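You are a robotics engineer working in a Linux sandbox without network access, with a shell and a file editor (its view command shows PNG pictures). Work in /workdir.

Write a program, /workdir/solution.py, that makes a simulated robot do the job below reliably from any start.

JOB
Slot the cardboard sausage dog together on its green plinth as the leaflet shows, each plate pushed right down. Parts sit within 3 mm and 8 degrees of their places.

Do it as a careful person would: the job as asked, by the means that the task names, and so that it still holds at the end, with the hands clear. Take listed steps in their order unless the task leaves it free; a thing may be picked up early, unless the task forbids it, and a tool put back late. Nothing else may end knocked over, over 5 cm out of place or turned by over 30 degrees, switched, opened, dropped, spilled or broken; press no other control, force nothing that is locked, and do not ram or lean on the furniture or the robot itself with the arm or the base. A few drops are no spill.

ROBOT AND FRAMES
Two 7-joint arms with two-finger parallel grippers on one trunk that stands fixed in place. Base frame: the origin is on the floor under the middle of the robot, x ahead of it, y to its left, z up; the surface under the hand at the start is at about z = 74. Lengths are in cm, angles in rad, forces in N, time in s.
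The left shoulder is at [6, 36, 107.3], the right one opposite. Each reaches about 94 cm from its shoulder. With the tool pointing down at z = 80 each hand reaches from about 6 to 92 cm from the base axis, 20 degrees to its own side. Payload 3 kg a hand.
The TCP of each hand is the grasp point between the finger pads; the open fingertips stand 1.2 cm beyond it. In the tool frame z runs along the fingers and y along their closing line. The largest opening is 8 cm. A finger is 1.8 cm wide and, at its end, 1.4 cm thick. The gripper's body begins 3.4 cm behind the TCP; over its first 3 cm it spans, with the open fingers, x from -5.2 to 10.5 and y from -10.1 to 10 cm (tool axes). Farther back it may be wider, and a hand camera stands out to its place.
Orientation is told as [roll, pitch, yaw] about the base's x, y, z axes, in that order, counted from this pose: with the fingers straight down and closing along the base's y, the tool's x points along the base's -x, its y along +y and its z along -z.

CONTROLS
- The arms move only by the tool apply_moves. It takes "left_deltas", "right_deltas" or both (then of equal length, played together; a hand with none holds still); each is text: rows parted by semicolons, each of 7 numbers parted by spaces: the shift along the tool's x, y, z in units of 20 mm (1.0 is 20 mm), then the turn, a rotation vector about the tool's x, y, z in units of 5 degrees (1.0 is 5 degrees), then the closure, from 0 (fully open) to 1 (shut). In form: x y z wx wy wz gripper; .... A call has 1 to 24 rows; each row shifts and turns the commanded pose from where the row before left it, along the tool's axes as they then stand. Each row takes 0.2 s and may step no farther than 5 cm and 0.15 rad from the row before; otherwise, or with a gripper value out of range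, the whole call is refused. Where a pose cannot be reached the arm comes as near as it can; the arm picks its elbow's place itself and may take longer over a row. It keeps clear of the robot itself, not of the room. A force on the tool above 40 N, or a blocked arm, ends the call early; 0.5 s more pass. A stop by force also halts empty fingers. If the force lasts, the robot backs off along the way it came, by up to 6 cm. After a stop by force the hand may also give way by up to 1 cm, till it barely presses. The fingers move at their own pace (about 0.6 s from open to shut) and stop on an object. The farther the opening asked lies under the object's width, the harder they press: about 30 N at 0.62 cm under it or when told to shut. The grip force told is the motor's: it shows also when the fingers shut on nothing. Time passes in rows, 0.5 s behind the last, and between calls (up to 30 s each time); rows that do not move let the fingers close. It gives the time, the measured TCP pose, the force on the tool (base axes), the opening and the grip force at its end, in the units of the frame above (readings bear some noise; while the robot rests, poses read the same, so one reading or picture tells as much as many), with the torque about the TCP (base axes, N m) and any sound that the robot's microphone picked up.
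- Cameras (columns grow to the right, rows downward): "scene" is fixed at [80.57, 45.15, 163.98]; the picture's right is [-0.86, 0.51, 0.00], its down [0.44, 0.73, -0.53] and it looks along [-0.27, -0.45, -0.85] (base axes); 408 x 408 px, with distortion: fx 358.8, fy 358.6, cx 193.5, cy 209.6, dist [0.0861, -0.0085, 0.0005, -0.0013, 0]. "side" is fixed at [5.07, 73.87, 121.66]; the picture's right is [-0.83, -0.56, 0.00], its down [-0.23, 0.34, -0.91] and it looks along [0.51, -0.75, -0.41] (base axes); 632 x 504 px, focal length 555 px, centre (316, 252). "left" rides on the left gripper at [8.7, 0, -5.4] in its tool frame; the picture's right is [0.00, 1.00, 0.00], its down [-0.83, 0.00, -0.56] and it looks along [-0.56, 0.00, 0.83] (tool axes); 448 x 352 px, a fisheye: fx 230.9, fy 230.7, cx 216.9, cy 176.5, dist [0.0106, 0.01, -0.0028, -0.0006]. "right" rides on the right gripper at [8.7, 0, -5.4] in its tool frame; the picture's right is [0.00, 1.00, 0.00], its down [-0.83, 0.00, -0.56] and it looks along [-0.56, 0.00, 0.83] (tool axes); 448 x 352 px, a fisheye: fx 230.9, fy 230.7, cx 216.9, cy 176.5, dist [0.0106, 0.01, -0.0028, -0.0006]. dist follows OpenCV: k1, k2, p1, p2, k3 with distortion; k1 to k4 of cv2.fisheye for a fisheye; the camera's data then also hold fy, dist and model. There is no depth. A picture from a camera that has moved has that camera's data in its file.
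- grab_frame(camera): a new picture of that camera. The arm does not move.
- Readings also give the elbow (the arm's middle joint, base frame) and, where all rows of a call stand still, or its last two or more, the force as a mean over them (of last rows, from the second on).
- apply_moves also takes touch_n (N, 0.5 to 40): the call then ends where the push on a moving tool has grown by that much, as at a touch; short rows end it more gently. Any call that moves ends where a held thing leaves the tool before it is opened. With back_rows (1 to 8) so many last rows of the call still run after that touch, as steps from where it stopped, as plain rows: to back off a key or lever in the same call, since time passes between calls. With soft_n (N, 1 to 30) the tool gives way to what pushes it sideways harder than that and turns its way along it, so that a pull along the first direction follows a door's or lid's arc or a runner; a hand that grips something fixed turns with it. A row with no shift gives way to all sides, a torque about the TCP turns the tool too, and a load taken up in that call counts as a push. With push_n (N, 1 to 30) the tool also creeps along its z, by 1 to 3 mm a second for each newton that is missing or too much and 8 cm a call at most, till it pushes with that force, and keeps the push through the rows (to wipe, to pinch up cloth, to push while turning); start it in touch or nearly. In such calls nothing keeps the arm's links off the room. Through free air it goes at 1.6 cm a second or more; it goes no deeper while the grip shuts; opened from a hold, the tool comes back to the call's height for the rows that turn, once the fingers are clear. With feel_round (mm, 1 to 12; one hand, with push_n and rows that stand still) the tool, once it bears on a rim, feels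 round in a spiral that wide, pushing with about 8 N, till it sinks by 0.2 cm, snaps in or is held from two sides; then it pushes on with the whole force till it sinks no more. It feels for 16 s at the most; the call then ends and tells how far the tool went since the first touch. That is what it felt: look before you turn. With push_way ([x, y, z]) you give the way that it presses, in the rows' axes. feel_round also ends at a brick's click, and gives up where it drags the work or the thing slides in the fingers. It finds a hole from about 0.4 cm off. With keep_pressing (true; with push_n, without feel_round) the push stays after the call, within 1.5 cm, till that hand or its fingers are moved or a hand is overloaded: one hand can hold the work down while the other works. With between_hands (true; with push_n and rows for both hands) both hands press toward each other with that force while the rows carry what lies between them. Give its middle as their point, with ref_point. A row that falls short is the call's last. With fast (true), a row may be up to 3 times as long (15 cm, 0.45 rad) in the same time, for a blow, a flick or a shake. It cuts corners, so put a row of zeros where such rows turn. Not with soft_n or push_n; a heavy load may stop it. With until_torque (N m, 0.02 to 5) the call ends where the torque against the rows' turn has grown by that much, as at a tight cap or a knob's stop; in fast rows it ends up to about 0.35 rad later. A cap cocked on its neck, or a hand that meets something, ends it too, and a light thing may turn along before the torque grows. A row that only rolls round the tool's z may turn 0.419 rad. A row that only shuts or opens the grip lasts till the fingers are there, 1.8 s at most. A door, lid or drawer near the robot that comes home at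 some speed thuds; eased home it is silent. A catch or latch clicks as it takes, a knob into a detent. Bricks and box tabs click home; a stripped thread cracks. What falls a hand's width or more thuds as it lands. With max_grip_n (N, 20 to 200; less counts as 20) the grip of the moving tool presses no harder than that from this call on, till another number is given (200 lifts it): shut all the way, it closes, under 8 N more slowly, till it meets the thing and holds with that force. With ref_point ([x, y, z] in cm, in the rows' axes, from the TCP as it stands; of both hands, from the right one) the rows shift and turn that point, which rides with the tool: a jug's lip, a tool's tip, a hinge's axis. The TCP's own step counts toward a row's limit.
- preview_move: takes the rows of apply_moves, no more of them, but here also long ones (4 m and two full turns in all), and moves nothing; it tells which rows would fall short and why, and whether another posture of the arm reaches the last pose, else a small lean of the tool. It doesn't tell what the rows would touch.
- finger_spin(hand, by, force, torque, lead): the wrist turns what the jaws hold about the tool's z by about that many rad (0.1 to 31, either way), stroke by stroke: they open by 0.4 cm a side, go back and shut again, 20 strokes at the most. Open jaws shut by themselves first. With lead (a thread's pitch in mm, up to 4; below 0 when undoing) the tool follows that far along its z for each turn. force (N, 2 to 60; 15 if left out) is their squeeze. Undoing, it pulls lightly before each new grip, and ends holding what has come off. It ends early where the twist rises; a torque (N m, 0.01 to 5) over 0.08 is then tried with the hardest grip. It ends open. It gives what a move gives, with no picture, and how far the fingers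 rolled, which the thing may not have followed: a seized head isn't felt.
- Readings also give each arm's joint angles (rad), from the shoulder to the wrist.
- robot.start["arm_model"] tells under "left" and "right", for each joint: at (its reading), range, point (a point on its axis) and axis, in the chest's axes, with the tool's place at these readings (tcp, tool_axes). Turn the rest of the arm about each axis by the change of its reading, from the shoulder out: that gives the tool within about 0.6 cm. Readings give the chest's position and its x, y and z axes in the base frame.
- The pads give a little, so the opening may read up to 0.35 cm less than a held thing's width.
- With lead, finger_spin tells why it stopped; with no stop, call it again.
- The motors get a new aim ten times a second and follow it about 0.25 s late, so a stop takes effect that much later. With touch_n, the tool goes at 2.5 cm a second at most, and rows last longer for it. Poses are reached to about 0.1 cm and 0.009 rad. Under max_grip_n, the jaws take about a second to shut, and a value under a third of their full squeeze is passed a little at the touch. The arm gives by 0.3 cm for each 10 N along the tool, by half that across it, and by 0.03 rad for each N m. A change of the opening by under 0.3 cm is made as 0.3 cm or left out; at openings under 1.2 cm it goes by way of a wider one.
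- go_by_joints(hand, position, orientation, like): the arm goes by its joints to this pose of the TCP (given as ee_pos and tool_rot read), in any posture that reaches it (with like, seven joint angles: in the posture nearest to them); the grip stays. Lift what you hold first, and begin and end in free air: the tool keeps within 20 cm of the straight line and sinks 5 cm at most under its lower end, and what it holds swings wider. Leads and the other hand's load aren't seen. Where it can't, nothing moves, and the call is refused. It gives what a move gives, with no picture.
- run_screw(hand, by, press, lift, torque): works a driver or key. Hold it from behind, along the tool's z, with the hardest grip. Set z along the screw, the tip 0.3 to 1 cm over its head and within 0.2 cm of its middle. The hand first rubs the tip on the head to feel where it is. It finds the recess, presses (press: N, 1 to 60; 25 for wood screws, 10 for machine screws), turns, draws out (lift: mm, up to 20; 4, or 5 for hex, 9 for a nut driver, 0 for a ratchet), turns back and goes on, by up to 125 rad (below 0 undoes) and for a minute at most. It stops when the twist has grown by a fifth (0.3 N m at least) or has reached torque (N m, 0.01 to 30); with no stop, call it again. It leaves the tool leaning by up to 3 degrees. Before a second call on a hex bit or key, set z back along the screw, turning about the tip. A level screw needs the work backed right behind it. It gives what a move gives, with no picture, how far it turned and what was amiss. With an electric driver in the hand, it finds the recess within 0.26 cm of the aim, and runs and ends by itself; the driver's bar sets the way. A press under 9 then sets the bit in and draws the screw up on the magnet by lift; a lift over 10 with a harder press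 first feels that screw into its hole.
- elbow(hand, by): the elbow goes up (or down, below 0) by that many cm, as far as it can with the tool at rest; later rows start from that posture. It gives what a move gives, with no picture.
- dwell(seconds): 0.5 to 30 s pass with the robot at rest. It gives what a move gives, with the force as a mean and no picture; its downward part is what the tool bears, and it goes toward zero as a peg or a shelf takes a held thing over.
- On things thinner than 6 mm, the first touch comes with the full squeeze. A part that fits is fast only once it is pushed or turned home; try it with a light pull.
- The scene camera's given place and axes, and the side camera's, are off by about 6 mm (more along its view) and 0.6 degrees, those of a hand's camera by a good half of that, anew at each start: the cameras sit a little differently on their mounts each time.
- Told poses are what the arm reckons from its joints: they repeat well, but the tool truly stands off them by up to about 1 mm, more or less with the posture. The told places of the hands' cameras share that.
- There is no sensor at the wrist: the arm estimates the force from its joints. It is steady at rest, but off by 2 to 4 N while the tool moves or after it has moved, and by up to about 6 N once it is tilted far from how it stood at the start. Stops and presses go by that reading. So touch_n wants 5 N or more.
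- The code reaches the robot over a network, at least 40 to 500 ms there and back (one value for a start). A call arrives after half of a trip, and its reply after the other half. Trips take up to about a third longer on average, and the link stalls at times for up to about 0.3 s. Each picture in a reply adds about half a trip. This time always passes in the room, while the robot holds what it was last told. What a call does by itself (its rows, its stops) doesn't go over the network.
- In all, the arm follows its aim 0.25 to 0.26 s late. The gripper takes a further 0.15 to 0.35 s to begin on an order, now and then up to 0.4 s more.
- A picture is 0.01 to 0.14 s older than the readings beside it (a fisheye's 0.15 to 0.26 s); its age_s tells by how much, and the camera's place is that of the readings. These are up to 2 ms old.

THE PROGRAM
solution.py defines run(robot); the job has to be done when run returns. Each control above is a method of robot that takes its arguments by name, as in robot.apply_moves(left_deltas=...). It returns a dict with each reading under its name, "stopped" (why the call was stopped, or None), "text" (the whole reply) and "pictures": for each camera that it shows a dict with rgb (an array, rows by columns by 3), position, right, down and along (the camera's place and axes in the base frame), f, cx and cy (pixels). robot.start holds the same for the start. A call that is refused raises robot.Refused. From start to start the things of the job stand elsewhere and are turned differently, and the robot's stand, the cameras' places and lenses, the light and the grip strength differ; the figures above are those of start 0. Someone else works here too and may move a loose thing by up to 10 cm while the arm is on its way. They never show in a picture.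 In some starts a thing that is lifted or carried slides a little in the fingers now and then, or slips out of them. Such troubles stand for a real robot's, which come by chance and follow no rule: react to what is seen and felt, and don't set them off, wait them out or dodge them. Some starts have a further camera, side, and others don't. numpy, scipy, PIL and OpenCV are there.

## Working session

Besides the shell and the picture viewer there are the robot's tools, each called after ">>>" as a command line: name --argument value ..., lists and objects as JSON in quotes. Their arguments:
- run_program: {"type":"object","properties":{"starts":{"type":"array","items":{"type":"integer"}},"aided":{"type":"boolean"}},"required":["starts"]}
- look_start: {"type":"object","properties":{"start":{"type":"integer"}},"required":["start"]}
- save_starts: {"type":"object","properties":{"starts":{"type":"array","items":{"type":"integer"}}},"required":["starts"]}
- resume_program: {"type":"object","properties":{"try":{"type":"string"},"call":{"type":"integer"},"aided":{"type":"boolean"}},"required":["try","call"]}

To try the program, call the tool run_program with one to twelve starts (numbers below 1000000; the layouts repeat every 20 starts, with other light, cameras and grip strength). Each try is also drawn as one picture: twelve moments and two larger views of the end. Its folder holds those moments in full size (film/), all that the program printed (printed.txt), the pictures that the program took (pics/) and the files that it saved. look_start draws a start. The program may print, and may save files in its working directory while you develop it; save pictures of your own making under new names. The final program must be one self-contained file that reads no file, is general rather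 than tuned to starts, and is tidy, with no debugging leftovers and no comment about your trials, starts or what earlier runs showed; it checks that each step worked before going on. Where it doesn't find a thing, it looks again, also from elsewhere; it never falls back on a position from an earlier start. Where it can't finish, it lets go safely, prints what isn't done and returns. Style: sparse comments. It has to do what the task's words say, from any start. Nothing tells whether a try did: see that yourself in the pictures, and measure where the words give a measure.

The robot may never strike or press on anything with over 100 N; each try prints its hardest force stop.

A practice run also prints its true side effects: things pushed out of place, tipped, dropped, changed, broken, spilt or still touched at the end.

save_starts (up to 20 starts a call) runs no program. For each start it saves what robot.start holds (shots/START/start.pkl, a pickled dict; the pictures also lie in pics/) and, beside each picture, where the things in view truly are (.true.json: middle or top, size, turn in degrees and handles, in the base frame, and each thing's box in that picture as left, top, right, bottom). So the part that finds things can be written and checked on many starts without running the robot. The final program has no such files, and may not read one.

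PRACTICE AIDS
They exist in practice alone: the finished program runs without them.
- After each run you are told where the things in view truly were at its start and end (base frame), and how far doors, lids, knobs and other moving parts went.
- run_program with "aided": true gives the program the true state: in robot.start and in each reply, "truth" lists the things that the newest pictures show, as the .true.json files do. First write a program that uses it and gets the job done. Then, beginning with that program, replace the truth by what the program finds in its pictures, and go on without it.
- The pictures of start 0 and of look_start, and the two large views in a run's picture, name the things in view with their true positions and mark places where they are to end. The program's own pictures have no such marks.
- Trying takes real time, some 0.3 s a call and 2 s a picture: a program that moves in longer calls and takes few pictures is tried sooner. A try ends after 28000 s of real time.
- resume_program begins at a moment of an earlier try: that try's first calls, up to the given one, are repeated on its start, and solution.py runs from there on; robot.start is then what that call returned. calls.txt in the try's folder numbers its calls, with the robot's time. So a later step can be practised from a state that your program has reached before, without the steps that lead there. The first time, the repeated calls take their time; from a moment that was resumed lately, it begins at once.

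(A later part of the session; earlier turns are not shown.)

```bash
cd /workdir; cat src/a_shapes.py src/b_vision.py
```

```text
"""Slots the cardboard sausage dog together on its plinth. Lengths in cm, angles in rad."""
from contextlib import suppress
from itertools import combinations, product

import cv2
import numpy as np
from scipy.ndimage import gaussian_filter1d
from scipy.optimize import least_squares
from scipy.spatial import cKDTree
from scipy.spatial.transform import Rotation

UP = np.array([0.0, 0.0, 1.0])
THICK = 0.4
SLOT = 0.46
TIP = 1.25


class Trouble(Exception):
    """A step that did not work, and the place that needs another look."""

    def __init__(self, message, place=None):
        super().__init__(message)
        self.place = place


# ---------------------------------------------------------------- poses

def pose(p=(0, 0, 0), turn=(0, 0, 0)):
    T = np.eye(4)
    T[:3, :3] = Rotation.from_rotvec(turn).as_matrix()
    T[:3, 3] = p
    return T


def inv(T):
    return np.linalg.inv(T)


def carry(T, P):
    return np.asarray(P, float) @ T[:3, :3].T + T[:3, 3]


def turn_of(T):
    return Rotation.from_matrix(T[:3, :3]).as_rotvec()


def yaw_of(T):
    return np.arctan2(T[1, 0], T[0, 0])


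def heading(tool):
    """A tool's turn about the vertical, however far it leans."""
    _, _, z, w = Rotation.from_matrix(tool[:3, :3] * (-1, 1, -1)).as_quat()
    return 2 * np.arctan2(z, w)


def raised(T, dz):
    return pose(dz * UP) @ T


def flat(p, yaw):
    return pose(p, yaw * UP)


def upright(p, yaw):
    """A standing plate: x along its width, y up, z through it, origin in the middle of its foot."""
    return flat(p, yaw) @ pose(turn=(np.pi / 2, 0, 0))


def tool_down(p, yaw):
    return flat(p, yaw) @ np.diag([-1.0, 1.0, -1.0, 1.0])


def levelled(T):
    return upright(T[:3, 3], yaw_of(T))


def shifted(T, d):
    return pose(d) @ T


def about(p, turn):
    return pose(p, turn) @ pose(-np.asarray(p, float))


def turn_onto(a, b):
    """The shortest turn that brings the direction a onto b."""
    axis = np.cross(a, b)
    size = np.linalg.norm(axis) + 1e-9
    return axis / size * np.arctan2(size, a @ b)


def turned(T, yaw):
    return about(T[:3, 3], yaw * UP) @ T


def slid(T, shift, yaw, steps=10):
    """The poses on the way as something slides over the table and turns."""
    return [turned(shifted(T, k * np.asarray(shift)), k * yaw) for k in np.arange(1, steps + 1) / steps]


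def grid(xs, ys, z=0.0):
    return np.array([(x, y, z) for x in xs for y in ys], float)


def wrap(a):
    return (a + np.pi) % (2 * np.pi) - np.pi


# ---------------------------------------------------------------- the kit

# log(R/G), log(B/G) and log brightness against the blue mat, and their spreads
COLOURS = {
    'plinth': ((-0.15, -0.67, -0.2), (0.13, 0.22, 0.7)),
    'wood': ((0.37, -0.47, 0.2), (0.13, 0.22, 0.6)),
    'brown': ((0.66, -0.8, -0.7), (0.14, 0.25, 0.55)),
    'red': ((1.35, -0.42, -0.85), (0.3, 0.25, 0.6)),
    'yellow': ((0.4, -1.75, -0.45), (0.16, 0.5, 0.6)),
    'blue': ((-0.25, 0.38, -0.7), (0.16, 0.15, 0.5)),
    'green': ((-0.42, -0.85, -0.9), (0.18, 0.28, 0.55)),
    'dark': ((0.45, -0.42, -1.4), (0.13, 0.2, 0.42)),
    'black': ((0.26, -0.25, -1.65), (0.11, 0.18, 0.45)),
    'cream': ((0.31, -0.45, -0.2), (0.09, 0.14, 0.5)),
}


class Plate:
    """A plate's shape: a clockwise outline and slots given as (x, y of the end, y of the mouth)."""
    RES = 0.02

    def __init__(self, name, colour, outline, slots):
        self.name, self.colour, self.slots = name, colour, slots
        self.outline = outline = np.array(outline, float)
        self.low = outline.min(0) - 0.1
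        self.height = outline[:, 1].max()
        size = ((outline.max(0) + 0.1 - self.low) / self.RES).astype(int)
        self.mask = np.zeros(size[::-1], np.uint8)
        cv2.fillPoly(self.mask, [self.cell(outline)], 1)
        for x, end, mouth in slots:
            far = mouth + 3 * np.sign(mouth - end)
            a, b = self.cell([(x - SLOT / 2, end), (x + SLOT / 2, far)]).tolist()
            cv2.rectangle(self.mask, a, b, 0, -1)
        ring = np.vstack([outline, outline[:1]])
        arc = np.r_[0, np.cumsum(np.linalg.norm(np.diff(ring, axis=0), axis=1))]
        at = np.arange(0, arc[-1], 0.15)
        self.rim = np.c_[np.interp(at, arc, ring[:, 0]), np.interp(at, arc, ring[:, 1])]
        along = np.roll(self.rim, -1, 0) - np.roll(self.rim, 1, 0)
        self.rim_normal = np.c_[-along[:, 1], along[:, 0]] / np.linalg.norm(along, axis=1)[:, None]
        self.plain = np.ones(len(at), bool)
        points, normals = [], []
        for x, end, mouth in slots:
            way = np.sign(mouth - end)
            self.plain &= (abs(self.rim[:, 0] - x) > 0.42) | ((self.rim[:, 1] - end) * way < 0)
            for y in np.arange(0.25, abs(mouth - end) - 0.4, 0.15):
                points += [(x + side * SLOT / 2, end + way * y) for side in (1, -1)]
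                normals += [(-1, 0), (1, 0)]
            points += [(x - 0.04, end), (x + 0.04, end)]
            normals += [(0, way)] * 2
        self.points = np.vstack([self.rim[self.plain], points])
        self.normals = np.vstack([self.rim_normal[self.plain], normals])
        face = grid(*(np.arange(a, b, 0.2) for a, b in zip(outline.min(0), outline.max(0))))
        self.face = face[self.covers(face[:, :2])]
        self.hull = self.ring(0)[::3]
        skin = np.vstack([self.ring(0.1)[::4], self.face[::23]])
        self.skin = np.vstack([skin + side * THICK * UP for side in (1, -1)])
        self.centre = np.r_[(outline.min(0) + outline.max(0)) / 2, 0]

    def ring(self, margin):
        return np.pad(self.rim + margin * self.rim_normal, ((0, 0), (0, 1)))

    def cell(self, P):
        return np.round((np.asarray(P) - self.low) / self.RES).astype(np.int32)

    def covers(self, P):
        c = np.clip(self.cell(P), 0, np.array(self.mask.shape[::-1]) - 1)
        return self.mask[c[..., 1], c[..., 0]] > 0

    def hides(self, P, eye):
        """Which points lie behind the plate, seen from eye; all in the plate's frame."""
        d = eye - P
        span = np.linalg.norm(d, axis=1)
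        dz = np.where(abs(d[:, 2]) < 1e-6, 1e-6, d[:, 2])
        a, b = (-0.45 * THICK - P[:, 2]) / dz, (0.45 * THICK - P[:, 2]) / dz
        near, far = np.maximum(np.minimum(a, b), 0.1 / span), np.minimum(np.maximum(a, b), 1)
        t = np.clip(near[:, None] + (far - near)[:, None] * np.linspace(0, 1, 12), 0, 1)
        return (far > near) & self.covers(P[:, None, :2] + t[..., None] * d[:, None, :2]).any(1)

    def edges(self, eye):
        """Points, tangents and outward directions of the silhouette seen from eye."""
        rim_seen = np.sum(self.normals * (eye[:2] - self.points), 1) > 0
        out = []
        for side in (1, -1):
            k = rim_seen != (side * eye[2] > THICK / 2)
            if self.colour == 'cream' and abs(eye[2]) > 3:  # only its shaded face stands out from the wood
                k = np.full(len(k), side * eye[2] > 0)
            P, N, one = self.points[k], self.normals[k], np.ones(k.sum())
            out.append((np.c_[P, side * THICK / 2 * one], np.c_[-N[:, 1], N[:, 0], 0 * one], np.c_[N, side * one]))
        facing = np.sum(self.rim_normal * (eye[:2] - self.rim), 1) > 0
        k = (facing != np.roll(facing, 1)) & self.plain
        one = np.ones(k.sum())
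        for z in (-0.09, -0.03, 0.03, 0.09):
            out.append((np.c_[self.rim[k], z * one], np.outer(one, UP), np.c_[self.rim_normal[k], 0 * one]))
        return [np.vstack(x) for x in zip(*out)]


class Board:
    """A block with grooves (x, half length, half width): x along its length, z up, origin in the middle of its top."""

    def __init__(self, name, colour, size, grooves):
        self.name, self.colour, self.size = name, colour, np.array(size)
        rows = []
        for cx, hx, hy, step, out in ((0, *self.size[:2] / 2, 0.4, 1), *((*g, 0.15, -1) for g in grooves)):
            for s in (1, -1):
                xs, ys = (np.arange(0.3 - h, h - 0.29, step) if h > 1 else (-0.1, -0.03, 0.03, 0.1) for h in (hx, hy))
                rows += [(cx + x, s * hy, 0, 1, 0, 0, 0, s * out, 0, out) for x in xs]
                if out > 0 or 2 * hx < size[0]:
                    rows += [(cx + s * hx, y, 0, 0, 1, 0, s * out, 0, 0, out) for y in ys]
        self.rows = np.array(rows, float)
        self.hull = np.vstack([grid(*(np.linspace(-a / 2, a / 2, int(a) + 2) for a in size[:2])), self.rows[:, :3]])
        self.skin = self.hull

    def hides(self, P, eye):
        return np.zeros(len(P), bool)

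    def edges(self, eye):
        r = self.rows
        r = r[(r[:, 9] < 0) | (np.sum(r[:, 6:9] * (eye - r[:, :3]), 1) < -0.3)]
        return r[:, :3], r[:, 3:6], r[:, 6:9]


def oval(name, colour, width, height, depth, slots=()):
    a = np.linspace(2 * np.pi, 0, 180, endpoint=False)
    x, y = (np.sign(c) * abs(c) ** 0.8 for c in (np.cos(a), np.sin(a)))
    return Plate(name, colour, np.c_[width / 2 * x, height / 2 * (1 + y)], [(0, depth, 0), *slots])


def mirrored(half):
    return [(-x, y) for x, y in half] + half[::-1]


PLINTH = Board('plinth', 'plinth', (24.83, 8.88, 1.4), [(9.6, 0.285, 2.85), (-9.6, 0.285, 2.85)])
HOLDER = Board('holder', 'wood', (17.1, 3.9, 1.75), [(0, 8.55, 0.29)])
RACK = Board('rack', 'wood', (25.3, 17.3, 1.4), [])
LEG = Plate('leg plate', 'brown', mirrored([
    (0.62, 3.0), (0.88, 2.4), (1.07, 1.5), (1.1, 0), (2.8, 0), (2.8, 5.8), (2.75, 6.65), (2.52, 7.5),
    (1.98, 8.18), (1.28, 8.6), (0.48, 8.78)]), [(0, 5.8, 8.8)])
BODY = Plate('body plate', 'brown', [
    (-21.73, 6.18), (-21.53, 6.68), (-21.07, 6.9), (-20.46, 7.02), (-19.14, 7.18), (-18.32, 7.31),
    (-17.66, 7.62), (-17.3, 8.15), (-16.45, 8.8), (-15.54, 9.13), (-14.88, 9.17), (-14.14, 9.0), (-13.25, 8.41),
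    (-12.67, 7.58), (-12.02, 6.49), (-11.14, 5.38), (-10.4, 4.85), (-9.56, 4.34), (-8.36, 4.18), (9.35, 4.18),
    (10.85, 4.04), (11.85, 3.89), (12.67, 4.2), (13.47, 4.83), (14.22, 6.17), (14.9, 7.06), (15.38, 7.4),
    (15.4, 6.61), (14.99, 5.0), (14.4, 3.79), (13.56, 3.19), (12.41, 2.57), (11.75, 1.53), (10.88, 0.39),
    (10.16, 0), (-10.46, 0), (-11.34, 0.55), (-12.14, 1.34), (-13.12, 2.66), (-14.12, 3.67), (-15.13, 4.24),
    (-17.16, 4.62), (-19.17, 4.82), (-20.69, 5.0), (-21.35, 5.45)],
    [(-20.43, 6.12, 7.0), (-18.03, 6.02, 7.35), (-14.81, 6.54, 9.15), (-12.0, 3.93, 6.1), (-9.6, 2.0, 0),
     (9.6, 2.0, 0), *((2.4 * k, 2.2, 4.2) for k in range(-3, 4))])
RED = oval('red rib', 'red', 5.8, 6.4, 3.25)
YELLOW = oval('yellow rib', 'yellow', 5.4, 5.8, 2.95)
BLUE = oval('blue rib', 'blue', 5.0, 5.4, 2.75)
COLLAR = oval('collar', 'green', 4.4, 6.8, 3.37)
HEAD = oval('head plate', 'brown', 6.2, 5.4, 2.17, [(-2, 3.2, 4.8), (2, 3.2, 4.8)])
MUZZLE = oval('muzzle plate', 'cream', 4.2, 4.0, 1.95)
NOSE = oval('nose plate', 'black', 3.0, 3.0, 1.25)
EAR = oval('ear plate', 'dark', 3.6, 6.4, 3.45)
KIT = {LEG: 2, BODY: 1, RED: 2, YELLOW: 3, BLUE: 2, COLLAR: 1, HEAD: 1, NOSE: 1, EAR: 2, MUZZLE: 1}


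class Part:
    """A thing at a pose; below the height sunk it is hidden in a groove, and a stray plate may lie anyhow."""

    def __init__(self, shape, T, sunk=0.0, stray=False):
        self.shape, self.T, self.sunk, self.stray = shape, T, sunk, stray
        self.held = None

    @property
    def p(self):
        return self.T[:3, 3]

    @property
    def centre(self):
        return carry(self.T, self.shape.centre)

    @property
    def hull(self):
        return carry(self.T, self.shape.hull)

    @property
    def skin(self):
        """Points that a passing hand has to stay clear of."""
        return carry(self.T, self.shape.skin)

    @property
    def normal(self):
        return self.T[:3, 2] * (1 if self.T[2, 2] > 0 else -1)

    def carries(self, P):
        """Which points lie over a board."""
        return np.all(abs(carry(inv(self.T), P)[..., :2]) < self.shape.size[:2] / 2, -1)

    def laid(self):
        """The plate's pose once it has turned level about its centre."""
        return about(self.centre, turn_onto(self.normal, UP)) @ self.T


# ---------------------------------------------------------------- seeing

def log_colour(rgb):
    x = np.log(np.maximum(rgb, 0) + 12.0)
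    return np.stack([x[..., 0] - x[..., 1], x[..., 2] - x[..., 1], x.mean(-1)], -1)


class Camera:
    """What is known of a hand's camera: its told place, how it sits off that, and the mat's colour in it."""

    def __init__(self, picture, tool):
        self.place = carry(inv(tool), picture['position'])
        self.mount = np.zeros(6)
        self.mat = None


class View:
    def __init__(self, picture, camera, tool, opening):
        self.picture, self.camera, self.tool, self.opening = picture, camera, tool, opening
        self.rgb = np.asarray(picture['rgb'], np.float32)
        self.told_eye = carry(tool, camera.place)
        self.told_axes = np.array([picture[k] for k in ('right', 'down', 'along')], float)
        self.colours = log_colour(cv2.GaussianBlur(self.rgb, (0, 0), 0.7))
        self.maps = {}
        c = self.colours
        mat = c[(c[..., 0] < -0.03) & (c[..., 1] > 0) & (c[..., 1] < 0.3) & (c[..., 2] > 3.9)]
        self.mat = np.median(mat, 0) if len(mat) > 4000 else camera.mat
        if self.mat is None:
            self.mat = np.array([-0.08, 0.06, np.median(c[..., 2])])
        if camera.mat is None and len(mat) > 4000:
            camera.mat = self.mat
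        self.clear = self.clear_of_hand()

    @property
    def eye(self):
        return self.told_eye + self.camera.mount[:3] @ self.told_axes

    @property
    def axes(self):
        return Rotation.from_rotvec(self.camera.mount[3:]).as_matrix() @ self.told_axes

    def project(self, P):
        q = (P - self.eye) @ self.axes.T
        pic, k = self.picture, self.picture['dist']
        r = np.hypot(q[..., 0], q[..., 1]) + 1e-9
        a = np.minimum(np.arctan2(r, q[..., 2]), 1.5)
        a2 = a * a
        s = a * (1 + a2 * (k[0] + a2 * (k[1] + a2 * (k[2] + a2 * k[3])))) / r
        return np.stack([pic['f'] * q[..., 0] * s + pic['cx'], pic['fy'] * q[..., 1] * s + pic['cy']], -1)

    def clear_of_hand(self):
        h, w = self.rgb.shape[:2]
        clear = np.zeros((h, w), np.float32)
        cv2.circle(clear, (w // 2, h // 2), int(0.53 * w), 1, -1)
        clear[:4] = clear[-24:] = clear[:, :4] = clear[:, -4:] = 0
        bar = self.project(carry(self.tool, grid([3.2], np.arange(-12, 13), -3.4)))
        cv2.fillPoly(clear, [np.vstack([bar, (w, h), (0, h)]).round().astype(np.int32)], 0)
        for side in (1, -1):
            for stations in (((1.35, -0.06, 1.6), (-1.1, -0.06, 1.9)), ((-0.6, 0.5, 1.9), (-3.6, 0.8, 3.4))):
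                corners = [(x, side * (self.opening / 2 + y), z)
                           for z, *ys in stations for y in ys for x in (-1.15, 1.15)]
                hull = cv2.convexHull(self.project(carry(self.tool, corners)).round().astype(np.int32))
                cv2.fillConvexPoly(clear, hull, 0)
        return clear

    def clear_of(self, plates):
        clear = self.clear.copy()
        for part, z in product(plates, (-0.25, 0, 0.25)):
            ring = self.project(part.hull + z * part.T[:3, 2]).round().astype(np.int32)
            cv2.fillPoly(clear, [ring], 0)
            cv2.polylines(clear, [ring], True, 0, 2)
        return clear

    def over_table(self, mat):
        """Which pixels do not look past the table's front edge, where the floor is as dark as some plates."""
        pic, (y, x) = self.picture, np.indices(self.clear.shape)
        x, y = (x - pic['cx']) / pic['f'], (y - pic['cy']) / pic['fy']
        a, eye = np.hypot(x, y), carry(inv(mat), self.eye)
        rays = np.stack([x * np.sinc(a / np.pi), y * np.sinc(a / np.pi), np.cos(a)], -1) @ self.axes @ mat[:3, :3]
        return rays @ (eye[2], 0, -22 - eye[0]) > 0

    def like(self, colour):
        if colour not in self.maps:
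            mean, spread = COLOURS[colour]
            d2 = np.sum(((self.colours - self.mat - mean) / spread) ** 2, -1)
            self.maps[colour] = (1 / (1 + (d2 / 5) ** 2)).astype(np.float32)
        return self.maps[colour]

    @staticmethod
    def sample(image, uv, how=cv2.INTER_LINEAR):
        grid = uv.astype(np.float32).reshape(-1, 2)
        n = len(grid)
        grid = np.vstack([grid, np.zeros((-n % 512 + 512, 2), np.float32)]).reshape(-1, 512, 2)
        out = cv2.remap(image, grid, None, how, borderValue=0)
        return out.reshape(-1, *image.shape[2:])[:n].reshape(*uv.shape[:-1], *image.shape[2:])

    def outline(self, part, others=()):
        """The part's silhouette points that should show: in its own frame, in the picture, and their normals."""
        P, T, N = part.shape.edges(carry(inv(part.T), self.eye))
        keep = P[:, 1] > part.sunk if part.sunk else np.ones(len(P), bool)
        P, T, N = P[keep], T[keep], N[keep]
        uv = self.project(carry(part.T, P))
        t = self.project(carry(part.T, P + 0.01 * T)) - uv
        length = np.linalg.norm(t, axis=1) + 1e-9
        n = np.c_[-t[:, 1], t[:, 0]] / length[:, None]
        n *= np.sign(np.sum(n * (self.project(carry(part.T, P + 0.01 * N)) - uv), 1))[:, None]
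        keep = (self.sample(self.clear, uv) > 0.99) & (length > 0.015)
        beside = carry(part.T, P + 0.04 * N)
        for other in (part, *(o for o in others if o is not part)):
            back = inv(other.T)
            keep &= ~other.shape.hides(carry(back, beside), carry(back, self.eye))
        return P[keep], uv[keep], n[keep]

    def find_edges(self, uv, n, reach, colour=None, sign=0):
        """The offset of the best colour step along each normal, and whether there is one."""
        d = np.arange(-reach - 3, reach + 3.01, 0.5)
        line = uv[:, None] + d[None, :, None] * n[:, None]
        t = np.c_[-n[:, 1], n[:, 0]][:, None]
        profile = sum(self.sample(self.rgb, line + k * t, cv2.INTER_CUBIC) for k in (-0.8, 0, 0.8)) / 3
        slope = 2 * gaussian_filter1d(profile, 1.4, axis=1, order=1)
        step = np.linalg.norm(slope, axis=2)
        good = (abs(d) <= reach) & (step > 2.5) & (step >= np.roll(step, 1, 1)) & (step > np.roll(step, -1, 1))
        score = np.sqrt(step) * np.exp(-0.5 * (d / reach) ** 2)
        if sign:
            good &= sign * slope.sum(2) > 0
        if colour:
            like = self.sample(self.like(colour), line)
            inner, outer = np.roll(like, 4, 1), np.roll(like, -4, 1)
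            good &= inner > 0.2
            score *= inner * (1.3 - outer)
            if colour in ('plinth', 'wood'):
                good &= (outer < 0.3) | (slope.sum(2) < 0)
            if colour == 'cream':
                good &= step > 0.06 * profile.mean(2)
        i, rows = np.clip((score * good).argmax(1), 1, len(d) - 2), np.arange(len(uv))
        a, b, c = (step[rows, i + k] for k in (-1, 0, 1))
        return d[i] + 0.25 * (a - c) / np.minimum(a - 2 * b + c, -1e-6), good[rows, i]

    def match(self, part, others, reach):
        """Silhouette points, the picture's edges next to them, their normals, and how many should show."""
        P, uv, n = self.outline(part, others)
        if not len(P):
            return P, uv, n, 0
        offset, ok = self.find_edges(uv, n, reach, part.shape.colour)
        return P[ok], (uv + offset[:, None] * n)[ok], n[ok], len(P)


def misfit(view, T, match):
    P, uv, n, _ = match
    return np.sum((view.project(carry(T, P)) - uv) * n, 1)


def faces(view, part):
    """Whether the view shows the part from the side; edge on, its outline is not to be trusted."""
    eye = carry(inv(part.T), view.eye)
    return abs(eye[2]) > 0.2 * np.linalg.norm(eye)


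def match_all(views, parts, others, reach):
    return [(v, p, v.match(p, [*parts, *others], reach)) for v in views for p in parts if faces(v, p)]


def agreement(views, parts, others=()):
    """The share of the parts' silhouettes that the pictures bear out."""
    matches = match_all(views, parts, others, 2)
    hits = sum(np.sum(abs(misfit(v, p.T, m)) < 1.0) for v, p, m in matches)
    return hits / max(sum(m[3] for _, _, m in matches), 25)


def shown(views, part, others):
    """How many points of the part's outline the views should show from close by."""
    return sum(len(v.outline(part, others)[0]) for v in views if faces(v, part) and np.linalg.norm(v.eye - part.p) < 35)


def fit(views, parts, spread, others=(), reaches=(5, 3, 2, 1.5), frame=None):
    """Moves the parts as one onto the pictures' edges; spread is the freedom along and about the frame's axes."""
    frame = parts[0].T if frame is None else frame
    starts = {p: inv(frame) @ p.T for p in parts}
    spread, x = np.array(spread, float), np.zeros(6)

    def placed(x):
        return frame @ pose(x[:3] * spread[:3], x[3:] * spread[3:])

    for reach in reaches:
        matches = match_all(views, parts, others, reach)

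        def errors(x):
            T = placed(x)
            return np.concatenate([[], *(misfit(v, T @ starts[p], m) for v, p, m in matches)])

        for _ in range(4):
            r = errors(x)
            J = np.stack([(errors(x + 1e-3 * e) - r) / 1e-3 for e in np.eye(6)], 1)
            w = 1.5 / (1 + (r / (0.3 * reach)) ** 2)
            x = x - np.linalg.solve(J.T @ (J * w[:, None]) + np.eye(6), J.T @ (w * r) + x)
        for p in parts:
            p.T = placed(x) @ starts[p]
    return agreement(views, parts, others)
```

```bash
cd /workdir; cat src/c_find.py src/d_arm.py
```

```text
# ---------------------------------------------------------------- finding

class Survey:
    """Colour likeness over the table top, level by level, averaged over several views."""
    STEP = 0.3
    XS, YS = np.arange(28, 96, STEP), np.arange(-54, 66, STEP)

    def __init__(self, views, heights, colours, masks=None, alike=False):
        masks = masks or [v.clear for v in views]
        X, Y = np.meshgrid(self.XS, self.YS, indexing='ij')
        self.like = {c: np.zeros((len(heights), *X.shape), np.float32) for c in colours}
        for k, z in enumerate(heights):
            P, total = np.stack([X, Y, 0 * X + z], -1), 0.7 if alike else 0.02
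            for v, mask in zip(views, masks):
                uv = v.project(P)
                d2 = (P - v.eye) ** 2
                weight = np.minimum(900 / d2.sum(-1), 1) if alike else 2000 * (d2[..., 0] + 4) / d2.sum(-1) ** 2
                weight = weight * v.sample(mask, uv)
                total = total + weight
                for c in colours:
                    self.like[c][k] += weight * v.sample(v.like(c), uv) ** (3 if alike and c != 'cream' else 1)
            for c in colours:
                self.like[c][k] /= total

    def best(self, colour, pattern, yaws, count):
        """The best places (score, x, y, yaw) of a pattern of rows (x, y, level, weight)."""
        pad = int(np.hypot(pattern[:, 0], pattern[:, 1]).max() / self.STEP) + 2
        like = np.pad(self.like[colour], ((0, 0), (pad, pad), (pad, pad)))
        nx, ny = len(self.XS), len(self.YS)
        top, turn = np.full((nx, ny), -1, np.float32), np.zeros((nx, ny))
        for yaw in yaws:
            cells = np.round(pattern[:, :2] @ flat((0, 0, 0), yaw)[:2, :2].T / self.STEP).astype(int) + pad
            score = np.zeros((nx, ny), np.float32)
            for (i, j), k, w in zip(cells, pattern[:, 2].astype(int), pattern[:, 3].astype(np.float32)):
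                score += w * like[k, i:i + nx, j:j + ny]
            turn[score > top] = yaw
            top = np.maximum(top, score)
        out = []
        for _ in range(count):
            i, j = np.unravel_index(top.argmax(), top.shape)
            out.append((top[i, j], self.XS[i], self.YS[j], turn[i, j]))
            top[max(i - 6, 0):i + 7, max(j - 6, 0):j + 7] = -1
        return [c for c in out if c[0] > 0.12]


def signed(rows, inside, outside):
    weight = inside / inside.sum() - outside / outside.sum()
    return np.c_[rows, weight][weight != 0]


def find_board(views, shape, top, others):
    hx, hy = shape.size[:2] / 2
    P = grid(np.linspace(-hx - 0.8, hx + 0.8, 23), (-hy - 0.8, 0.7 - hy, -hy / 3, hy / 3, hy - 0.7, hy + 0.8))
    inside = (abs(P[:, 0]) < hx) & (abs(P[:, 1]) < hy)
    survey = Survey(views, [top], [shape.colour])
    for _, x, y, yaw in survey.best(shape.colour, signed(P, inside, ~inside), np.radians(np.arange(-180, 0, 3)), 2):
        board = Part(shape, flat((x, y, top), yaw))
        if fit(views, [board], (1, 1, 1, 0.01, 0.01, 0.1), others, (8, 5, 3, 2, 2)) > 0.35:
            board.T = flat(board.p, yaw_of(board.T))
            return board
    return None


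LEVELS = np.arange(1.4, 10.1, 0.5)
STANDING = (0.5, 0.15, 0.5, 0.02, 0.1, 0.005)


def coloured_places(survey, shape, yaws, count):
    """Where the colour of a standing plate fills its outline and not the ring around it."""
    step = 0.9 if shape is BODY else 0.4
    xs = np.arange(shape.low[0] - 1, shape.outline[:, 0].max() + 1.2, step)
    x, level = (a.ravel() for a in np.meshgrid(xs, np.arange(len(LEVELS))))
    ring = np.linspace(0, 2 * np.pi, 12, endpoint=False)
    P, ring = np.c_[x, LEVELS[level] - 0.4][:, None], np.c_[np.cos(ring), np.sin(ring)]
    inside = shape.covers(P + 0.2 * ring).all(1)
    outside = shape.covers(P + 1.0 * ring).any(1) & ~shape.covers(P + 0.45 * ring).any(1)
    return survey.best(shape.colour, signed(np.c_[x, 0 * x, level], inside, outside), yaws, count)


def vacant_places(plates):
    """Places in the racks that are not accounted for: the fourth corners of three neighbouring plates."""
    taken, out = [p.p for p in plates], []
    for plate in plates:
        near = [q - plate.p for q in taken[:len(plates)] if 3 < np.linalg.norm(q - plate.p) < 10]
        for u, w in combinations(near, 2):
            p = plate.p + u + w
            if abs(u @ w) < 10 and all(np.linalg.norm(p - q) > 3 for q in taken):
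                taken.append(p)
                out.append((0, *p[:2], yaw_of(plate.T)))
    return out


def places_along(racks, near):
    """Places in the racks' grooves, close to a point."""
    places = [(0, *p[:2], yaw_of(rack.T) - np.pi / 2) for rack in racks
              for p in carry(rack.T, grid((-11.1, -3.7, 3.7, 11.1), np.arange(-7.7, 7.8, 0.55)))]
    return [p for p in places if np.linalg.norm(p[1:3] - near[:2]) < 14]


def confirm(views, shape, places, foot, count, others, least=0.6):
    """Up to count plates of a shape whose outlines show at the given places (score, x, y, yaw)."""
    ranked, found = [], []
    for score, x, y, yaw in places:
        part = Part(shape, upright((x, y, foot), yaw), sunk=1.2)
        near = sorted((v for v in views if faces(v, part) and len(v.outline(part)[0]) > 20),
                      key=lambda v: np.linalg.norm(v.eye - part.p))[:3]
        if near and (seen := fit(near, [part], STANDING, others, (3, 2, 1.5))) > least:
            ranked.append((score + seen, part))
    for _, part in sorted(ranked, key=lambda r: -r[0]):
        if len(found) < count and all(np.linalg.norm((part.p - o.p)[:2]) > 2.5 for o in [*others, *found]):
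            found.append(part)
    return found


def stray_poses(like, origin, shape):
    """Poses in which a plate fills a volume of colour likeness best, found by climbing from random ones."""
    rng = np.random.default_rng(0)
    points = np.vstack([rng.choice(shape.face, 60), rng.choice(shape.ring(0.6), 40)]) - shape.centre
    weights = np.repeat([1 / 60, -0.8 / 40], [60, 40])
    like = np.pad(like.transpose(1, 2, 0), 1)

    def score(p, R):
        cells = ((p[:, None] + points @ R.as_matrix().transpose(0, 2, 1) - origin) / Survey.STEP + 1.5).astype(int)
        return like[tuple(np.clip(cells, 0, np.array(like.shape) - 1).T)].T @ weights

    cells = np.argwhere(like > 0.6 * like.max())
    if not len(cells):
        return []
    R = Rotation.random(60000, rng)
    p = origin + Survey.STEP * (rng.choice(cells, len(R)) - 1) - R.apply(rng.choice(points[:60], len(R)))
    best, radius = score(p, R), np.linalg.norm(points, axis=1).mean()
    for count, size in zip(np.geomspace(8000, 300, 120).astype(int), np.geomspace(0.7, 0.1, 120)):
        keep = np.argsort(-best)[:count]
        p, R, best = p[keep], R[keep], best[keep]
        q = p + rng.normal(0, size / 2, p.shape)
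        S = R * Rotation.from_rotvec(rng.normal(0, size / np.array([2.5, radius, radius]), p.shape))
        new = score(q, S)
        better = new > best
        p[better], best[better] = q[better], new[better]
        R = Rotation.from_quat(np.where(better[:, None], S.as_quat(), R.as_quat()))
    out = []
    for i in np.argsort(-best):
        T = pose(p[i], R[i].as_rotvec())
        if best[i] > 0.1 and all(np.linalg.norm(p[i] - X[:3, 3]) > 2 or abs(T[:3, 2] @ X[:3, 2]) < 0.9 for X in out):
            out.append(T)
            note('   cand', best[i], T[:3, 3], T[:3, 2]) if len(out) < 7 else 0  # DBG
    return [T @ pose(-shape.centre) for T in out[:6]]


def fit_stray(views, part, others, reaches):
    frame = part.T @ pose(part.shape.centre)
    return fit(views, [part], (0.5, 0.5, 0.5, 0.15, 0.15, 0.15), others, reaches, frame)


def evidence(views, part, others):
    """The agreement of the views with a plate, counting for less where little of it shows."""
    return agreement(views, [part], others) * min(shown(views, part, others) / len(part.shape.points), 1)


def find_stray(views, shape, mat, others, likely=()):
    """A plate that is at one of the likely poses, or stands, leans or lies anywhere; or None."""
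    for T in likely:
        part = Part(shape, T, stray=True)
        fit_stray(views, part, others, (4, 2, 1.5))
        note('   likely', evidence(views, part, others))  # DBG
        if evidence(views, part, others) > 0.65:
            return part
    heights = mat[2, 3] + np.arange(0.2, 17, Survey.STEP)
    masks = [v.clear_of(others) * v.over_table(mat) for v in views]
    like = Survey(views, heights, [shape.colour], masks, alike=True).like[shape.colour]
    ranked = []
    for T in stray_poses(like, np.array([Survey.XS[0], Survey.YS[0], heights[0]]), shape):
        for k in range(1 if shape is BODY else 8):
            part = Part(shape, T @ about(shape.centre, k * np.pi / 4 * UP), stray=True)
            fit_stray(views, part, others, (8, 5, 3, 2))
            ranked.append((evidence(views, part, others), part))
        note('   fits', np.array([r[0] for r in ranked[-8:]]))  # DBG
        if max(r[0] for r in ranked) > 0.75:
            break
    seen, part = max(ranked, key=lambda r: r[0], default=(0, None))
    if seen > 0.4:
        fit_stray(views, part, others, (10, 6, 3, 2))
        if evidence(views, part, others) > (0.62 if shape is MUZZLE else 0.55):
            return part
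    return None


def calibrate(views, plinth):
    """Finds how the camera sits from views of the plinth and of the shut fingers; gives the worst view's share."""
    camera, shut = views[0].camera, next(v for v in views if v.opening < 0.3)
    along = np.linspace(-0.6, 0.6, 12)
    pads = [(0.9, y, 0.95) for y in along] + [(0.9, 0.86 * s, z) for s in (1, -1) for z in along]
    pads, outward = carry(shut.tool, pads), np.repeat([(0.0, -1.0), (1.0, 0.0), (-1.0, 0.0)], len(along), 0)
    x = np.r_[camera.mount, plinth.p, yaw_of(plinth.T)]
    prior = np.r_[0.4, 0.4, 0.5, 0.01, 0.01, 0.01]

    def put(x):
        camera.mount, plinth.T = x[:6], flat(x[6:9], x[9])

    for reach in (14, 9, 5, 3, 2, 1.5):
        put(x)
        matches = [v.match(plinth, (), reach) for v in views]
        uv = shut.project(pads)
        offset, ok = shut.find_edges(uv, outward, reach + 3, sign=1)
        edges = uv + offset[:, None] * outward
        ok[len(along):] &= reach <= 5

        def errors(x):
            put(x)
            return np.concatenate([*(misfit(v, plinth.T, m) for v, m in zip(views, matches)),
                                   np.sum((shut.project(pads) - edges) * outward, 1)[ok], 0.3 * x[:6] / prior])

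        x = least_squares(errors, x, loss='cauchy', f_scale=reach / 4, x_scale=np.r_[prior, 1, 1, 1, 0.1]).x
    put(x)
    return min(agreement([v], [plinth]) for v in views)


# ---------------------------------------------------------------- moving

def clearance(tool, opening, points, beyond=TIP - 0.25):
    """How far a hand that comes along its fingers stays from the points that lie above its fingertips."""
    q, w = carry(inv(tool), points), opening / 2
    q = q[q[:, 2] < beyond]
    q[:, 1] = abs(q[:, 1])
    boxes = (((-0.9, w, -4), (0.9, w + 1.5, TIP)), ((-1.1, w, -4), (1.1, w + 2.4, -0.4)),
             ((-3.3, -1, -25), (3.3, 10.2, -3.4)), ((0, -1, -25), (10.5, 2, -3.4)),
             ((-5.3, -1, -25), (0, 1.6, -4.3)), ((-5.5, -1, -25), (5.5, 5.5, -9)))
    return min(np.maximum(low - q, q - high).max(1).min(initial=9) for low, high in boxes)


class Arm:
    REACH = 69.5

    def __init__(self, robot, side):
        self.robot, self.side = robot, side
        self.sign = 1 if side == 'left' else -1
        self.read(robot.start)
        self.camera = Camera(robot.start['pictures'][side], self.T)
        self.aim = self.T
        self.closure = float(np.clip(1 - self.opening / 8, 0, 1))
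        self.shoulder = np.array(robot.start['arm_model'][side]['point'][0]) + robot.start['chest position']
        self.posture = self.joints
        self.load = None

    def read(self, reply):
        self.T = tool_down(reply[self.side + '_ee_pos'], 0)
        self.T[:3, :3] = Rotation.from_euler('xyz', reply[self.side + '_tool_rot']).as_matrix() @ self.T[:3, :3]
        self.opening, self.joints = reply[self.side + '_gripper_width'], np.array(reply[self.side + '_joint angles'])
        self.stop = reply.get('stopped') or next((f'{key}: {reply[key]}' for key in reply if 'of reach' in key), None)
        self.force = np.array(reply[self.side + '_contact_force'])  # DBG

    @property
    def p(self):
        return self.T[:3, 3]

    def stretch(self, T):
        """How far the wrist would be from the shoulder; the arm is straight at 72."""
        d = carry(inv(T), self.shoulder) + 20.7 * UP
        return np.hypot(d[2], np.hypot(d[0], d[1]) - 8.8)

    def neutral(self, T):
        """The heading at which the wrist is in the middle of its range."""
        x, y, _ = carry(T, -20.7 * UP) - self.shoulder
        return np.arctan2(y, x) - 0.785 * self.sign

    def twist(self, T):
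        return wrap(heading(T) - self.neutral(T))

    def strain(self, T):
        """Zero for a pose that is easy to reach; it grows towards the limits of the arm and the wrist."""
        return max(self.stretch(T) - 64, 0) + 15 * max(abs(self.twist(T)) - 2.3, 0)

    def within_reach(self, T, stretch=67):
        """The pose, drawn in towards the shoulder and turned as far as need be."""
        way = (self.shoulder - T[:3, 3]) * (1, 1, 0)
        while self.stretch(T) > stretch:
            T = shifted(T, way / np.linalg.norm(way))
        return turned(T, np.clip(self.twist(T), -2.5, 2.5) - self.twist(T))

    def steps(self, goals, stride):
        """Poses from the present aim through the goals; the wrist turns the way that its joint allows."""
        T, out = self.aim, []
        for goal in goals:
            a, b = (self.neutral(X) + self.twist(X) for X in (T, goal))
            lean = turn_of(inv(T) @ pose(turn=(a - b) * UP) @ goal)
            shift = goal[:3, 3] - T[:3, 3]
            n = int(max(np.linalg.norm(shift) / stride, (abs(b - a) + np.linalg.norm(lean)) / 0.14)) + 1
            for k in np.arange(1, n + 1) / n:
                X = pose(turn=k * (b - a) * UP) @ T @ pose(turn=k * lean)
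                X[:3, 3] = T[:3, 3] + k * shift
                out.append(X)
            T = goal
        return out

    def rows(self, path):
        steps = (inv(a) @ b for a, b in zip([self.aim, *path], path))
        rows = ((*d[:3, 3] / 2, *np.degrees(turn_of(d)) / 5, self.closure) for d in steps)
        return {self.side + '_deltas': '; '.join(' '.join(f'{v:.5f}' for v in row) for row in rows)}

    def can_reach(self, *goals):
        if any(self.strain(T) > 7 for T in goals):
            return False
        path = self.steps(goals, 6)
        reply = self.robot.preview_move(**self.rows(path[::-(len(path) // 24 + 1)][::-1]))
        note('   preview', reply['text'][:130]) if 'short' in reply['text'] else 0  # DBG
        return not any('fall short' in key for key in reply)

    def move(self, *goals, stride=4.0, rest=0, **options):
        """Goes through the goals; tells whether it got there without a stop."""
        path = self.steps(goals, stride)
        path += [path[-1] if path else self.aim] * rest
        for i in range(0, len(path), 24):
            self.read(self.robot.apply_moves(**self.rows(path[i:i + 24]), **options))
            self.aim = path[i:i + 24][-1]
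            if self.stop:
                self.aim = self.T
            if self.load and (self.opening < 0.2 or f'({self.side} hand): the held thing left' in str(self.stop)):
                part, self.load = self.load, None
                raise Trouble(f'the {part.shape.name} slipped out of the fingers', self.p)
            if self.stop:
                return False
        if rest and np.linalg.norm(self.p - self.aim[:3, 3]) > 0.25:  # the other hand's stops can shift the aim
            note('   resync', self.side, self.p - self.aim[:3, 3])  # DBG
            self.aim = self.T
        return True

    def go(self, *goals, **options):
        if not self.move(*goals, **options):
            raise Trouble(f'the {self.side} arm was stopped: {self.stop}')

    def unwind(self, slack=1.8):
        """Takes the posture of the start again if the shoulder's joints have wound up; this needs free air."""
        note('   joints', self.side, self.joints)  # DBG
        if abs(self.joints - self.posture)[[0, 2]].max() > slack:
            note('unwind', self.side, self.joints)  # DBG
            with suppress(self.robot.Refused):
                self.read(self.robot.go_by_joints(hand=self.side, position=self.p.tolist(), like=self.posture.tolist(),
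                                                  orientation=[0.0, 0.0, float(wrap(heading(self.T)))]))
                self.aim = self.T
            note('unwound', self.joints, self.stop, self.p)  # DBG

    def settle(self, goal, point=(0, 0, 0)):
        """Brings a point of the tool to where the goal has it, against the play in the joints."""
        for _ in range(4):
            error = carry(goal, point) - carry(self.T, point)
            twist = turn_of(inv(self.T) @ goal)
            if np.linalg.norm(error[:2]) < 0.045 and abs(error[2]) < 0.12 and np.linalg.norm(twist) < 0.008:
                break
            twist *= 0.6 * (np.linalg.norm(twist) > 0.006)
            self.go(shifted(self.aim @ about(point, twist), 0.6 * error))
        self.aim = goal
        self.settled = (_, error, turn_of(inv(self.T) @ goal))  # DBG

    def set_opening(self, width, **options):
        self.closure = 1 - width / 8
        if width:
            self.load = None
        self.move(rest=2, **options)

    def shut_on(self, part, low, high, **options):
        """Shuts the fingers; they have to stop at an opening between low and high."""
        before = self.opening
        self.set_opening(0, **options)
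        if not low < self.opening < high:
            self.set_opening(before)
            self.go(self.aim @ pose(-3 * UP))
            raise Trouble(f'the fingers missed the {part.shape.name}', part.p)

    def look(self):
        picture = self.robot.grab_frame(camera=self.side)['pictures'][self.side]
        if self.load:
            self.load.T = self.T @ self.load.held
        return View(picture, self.camera, self.T, self.opening)
```

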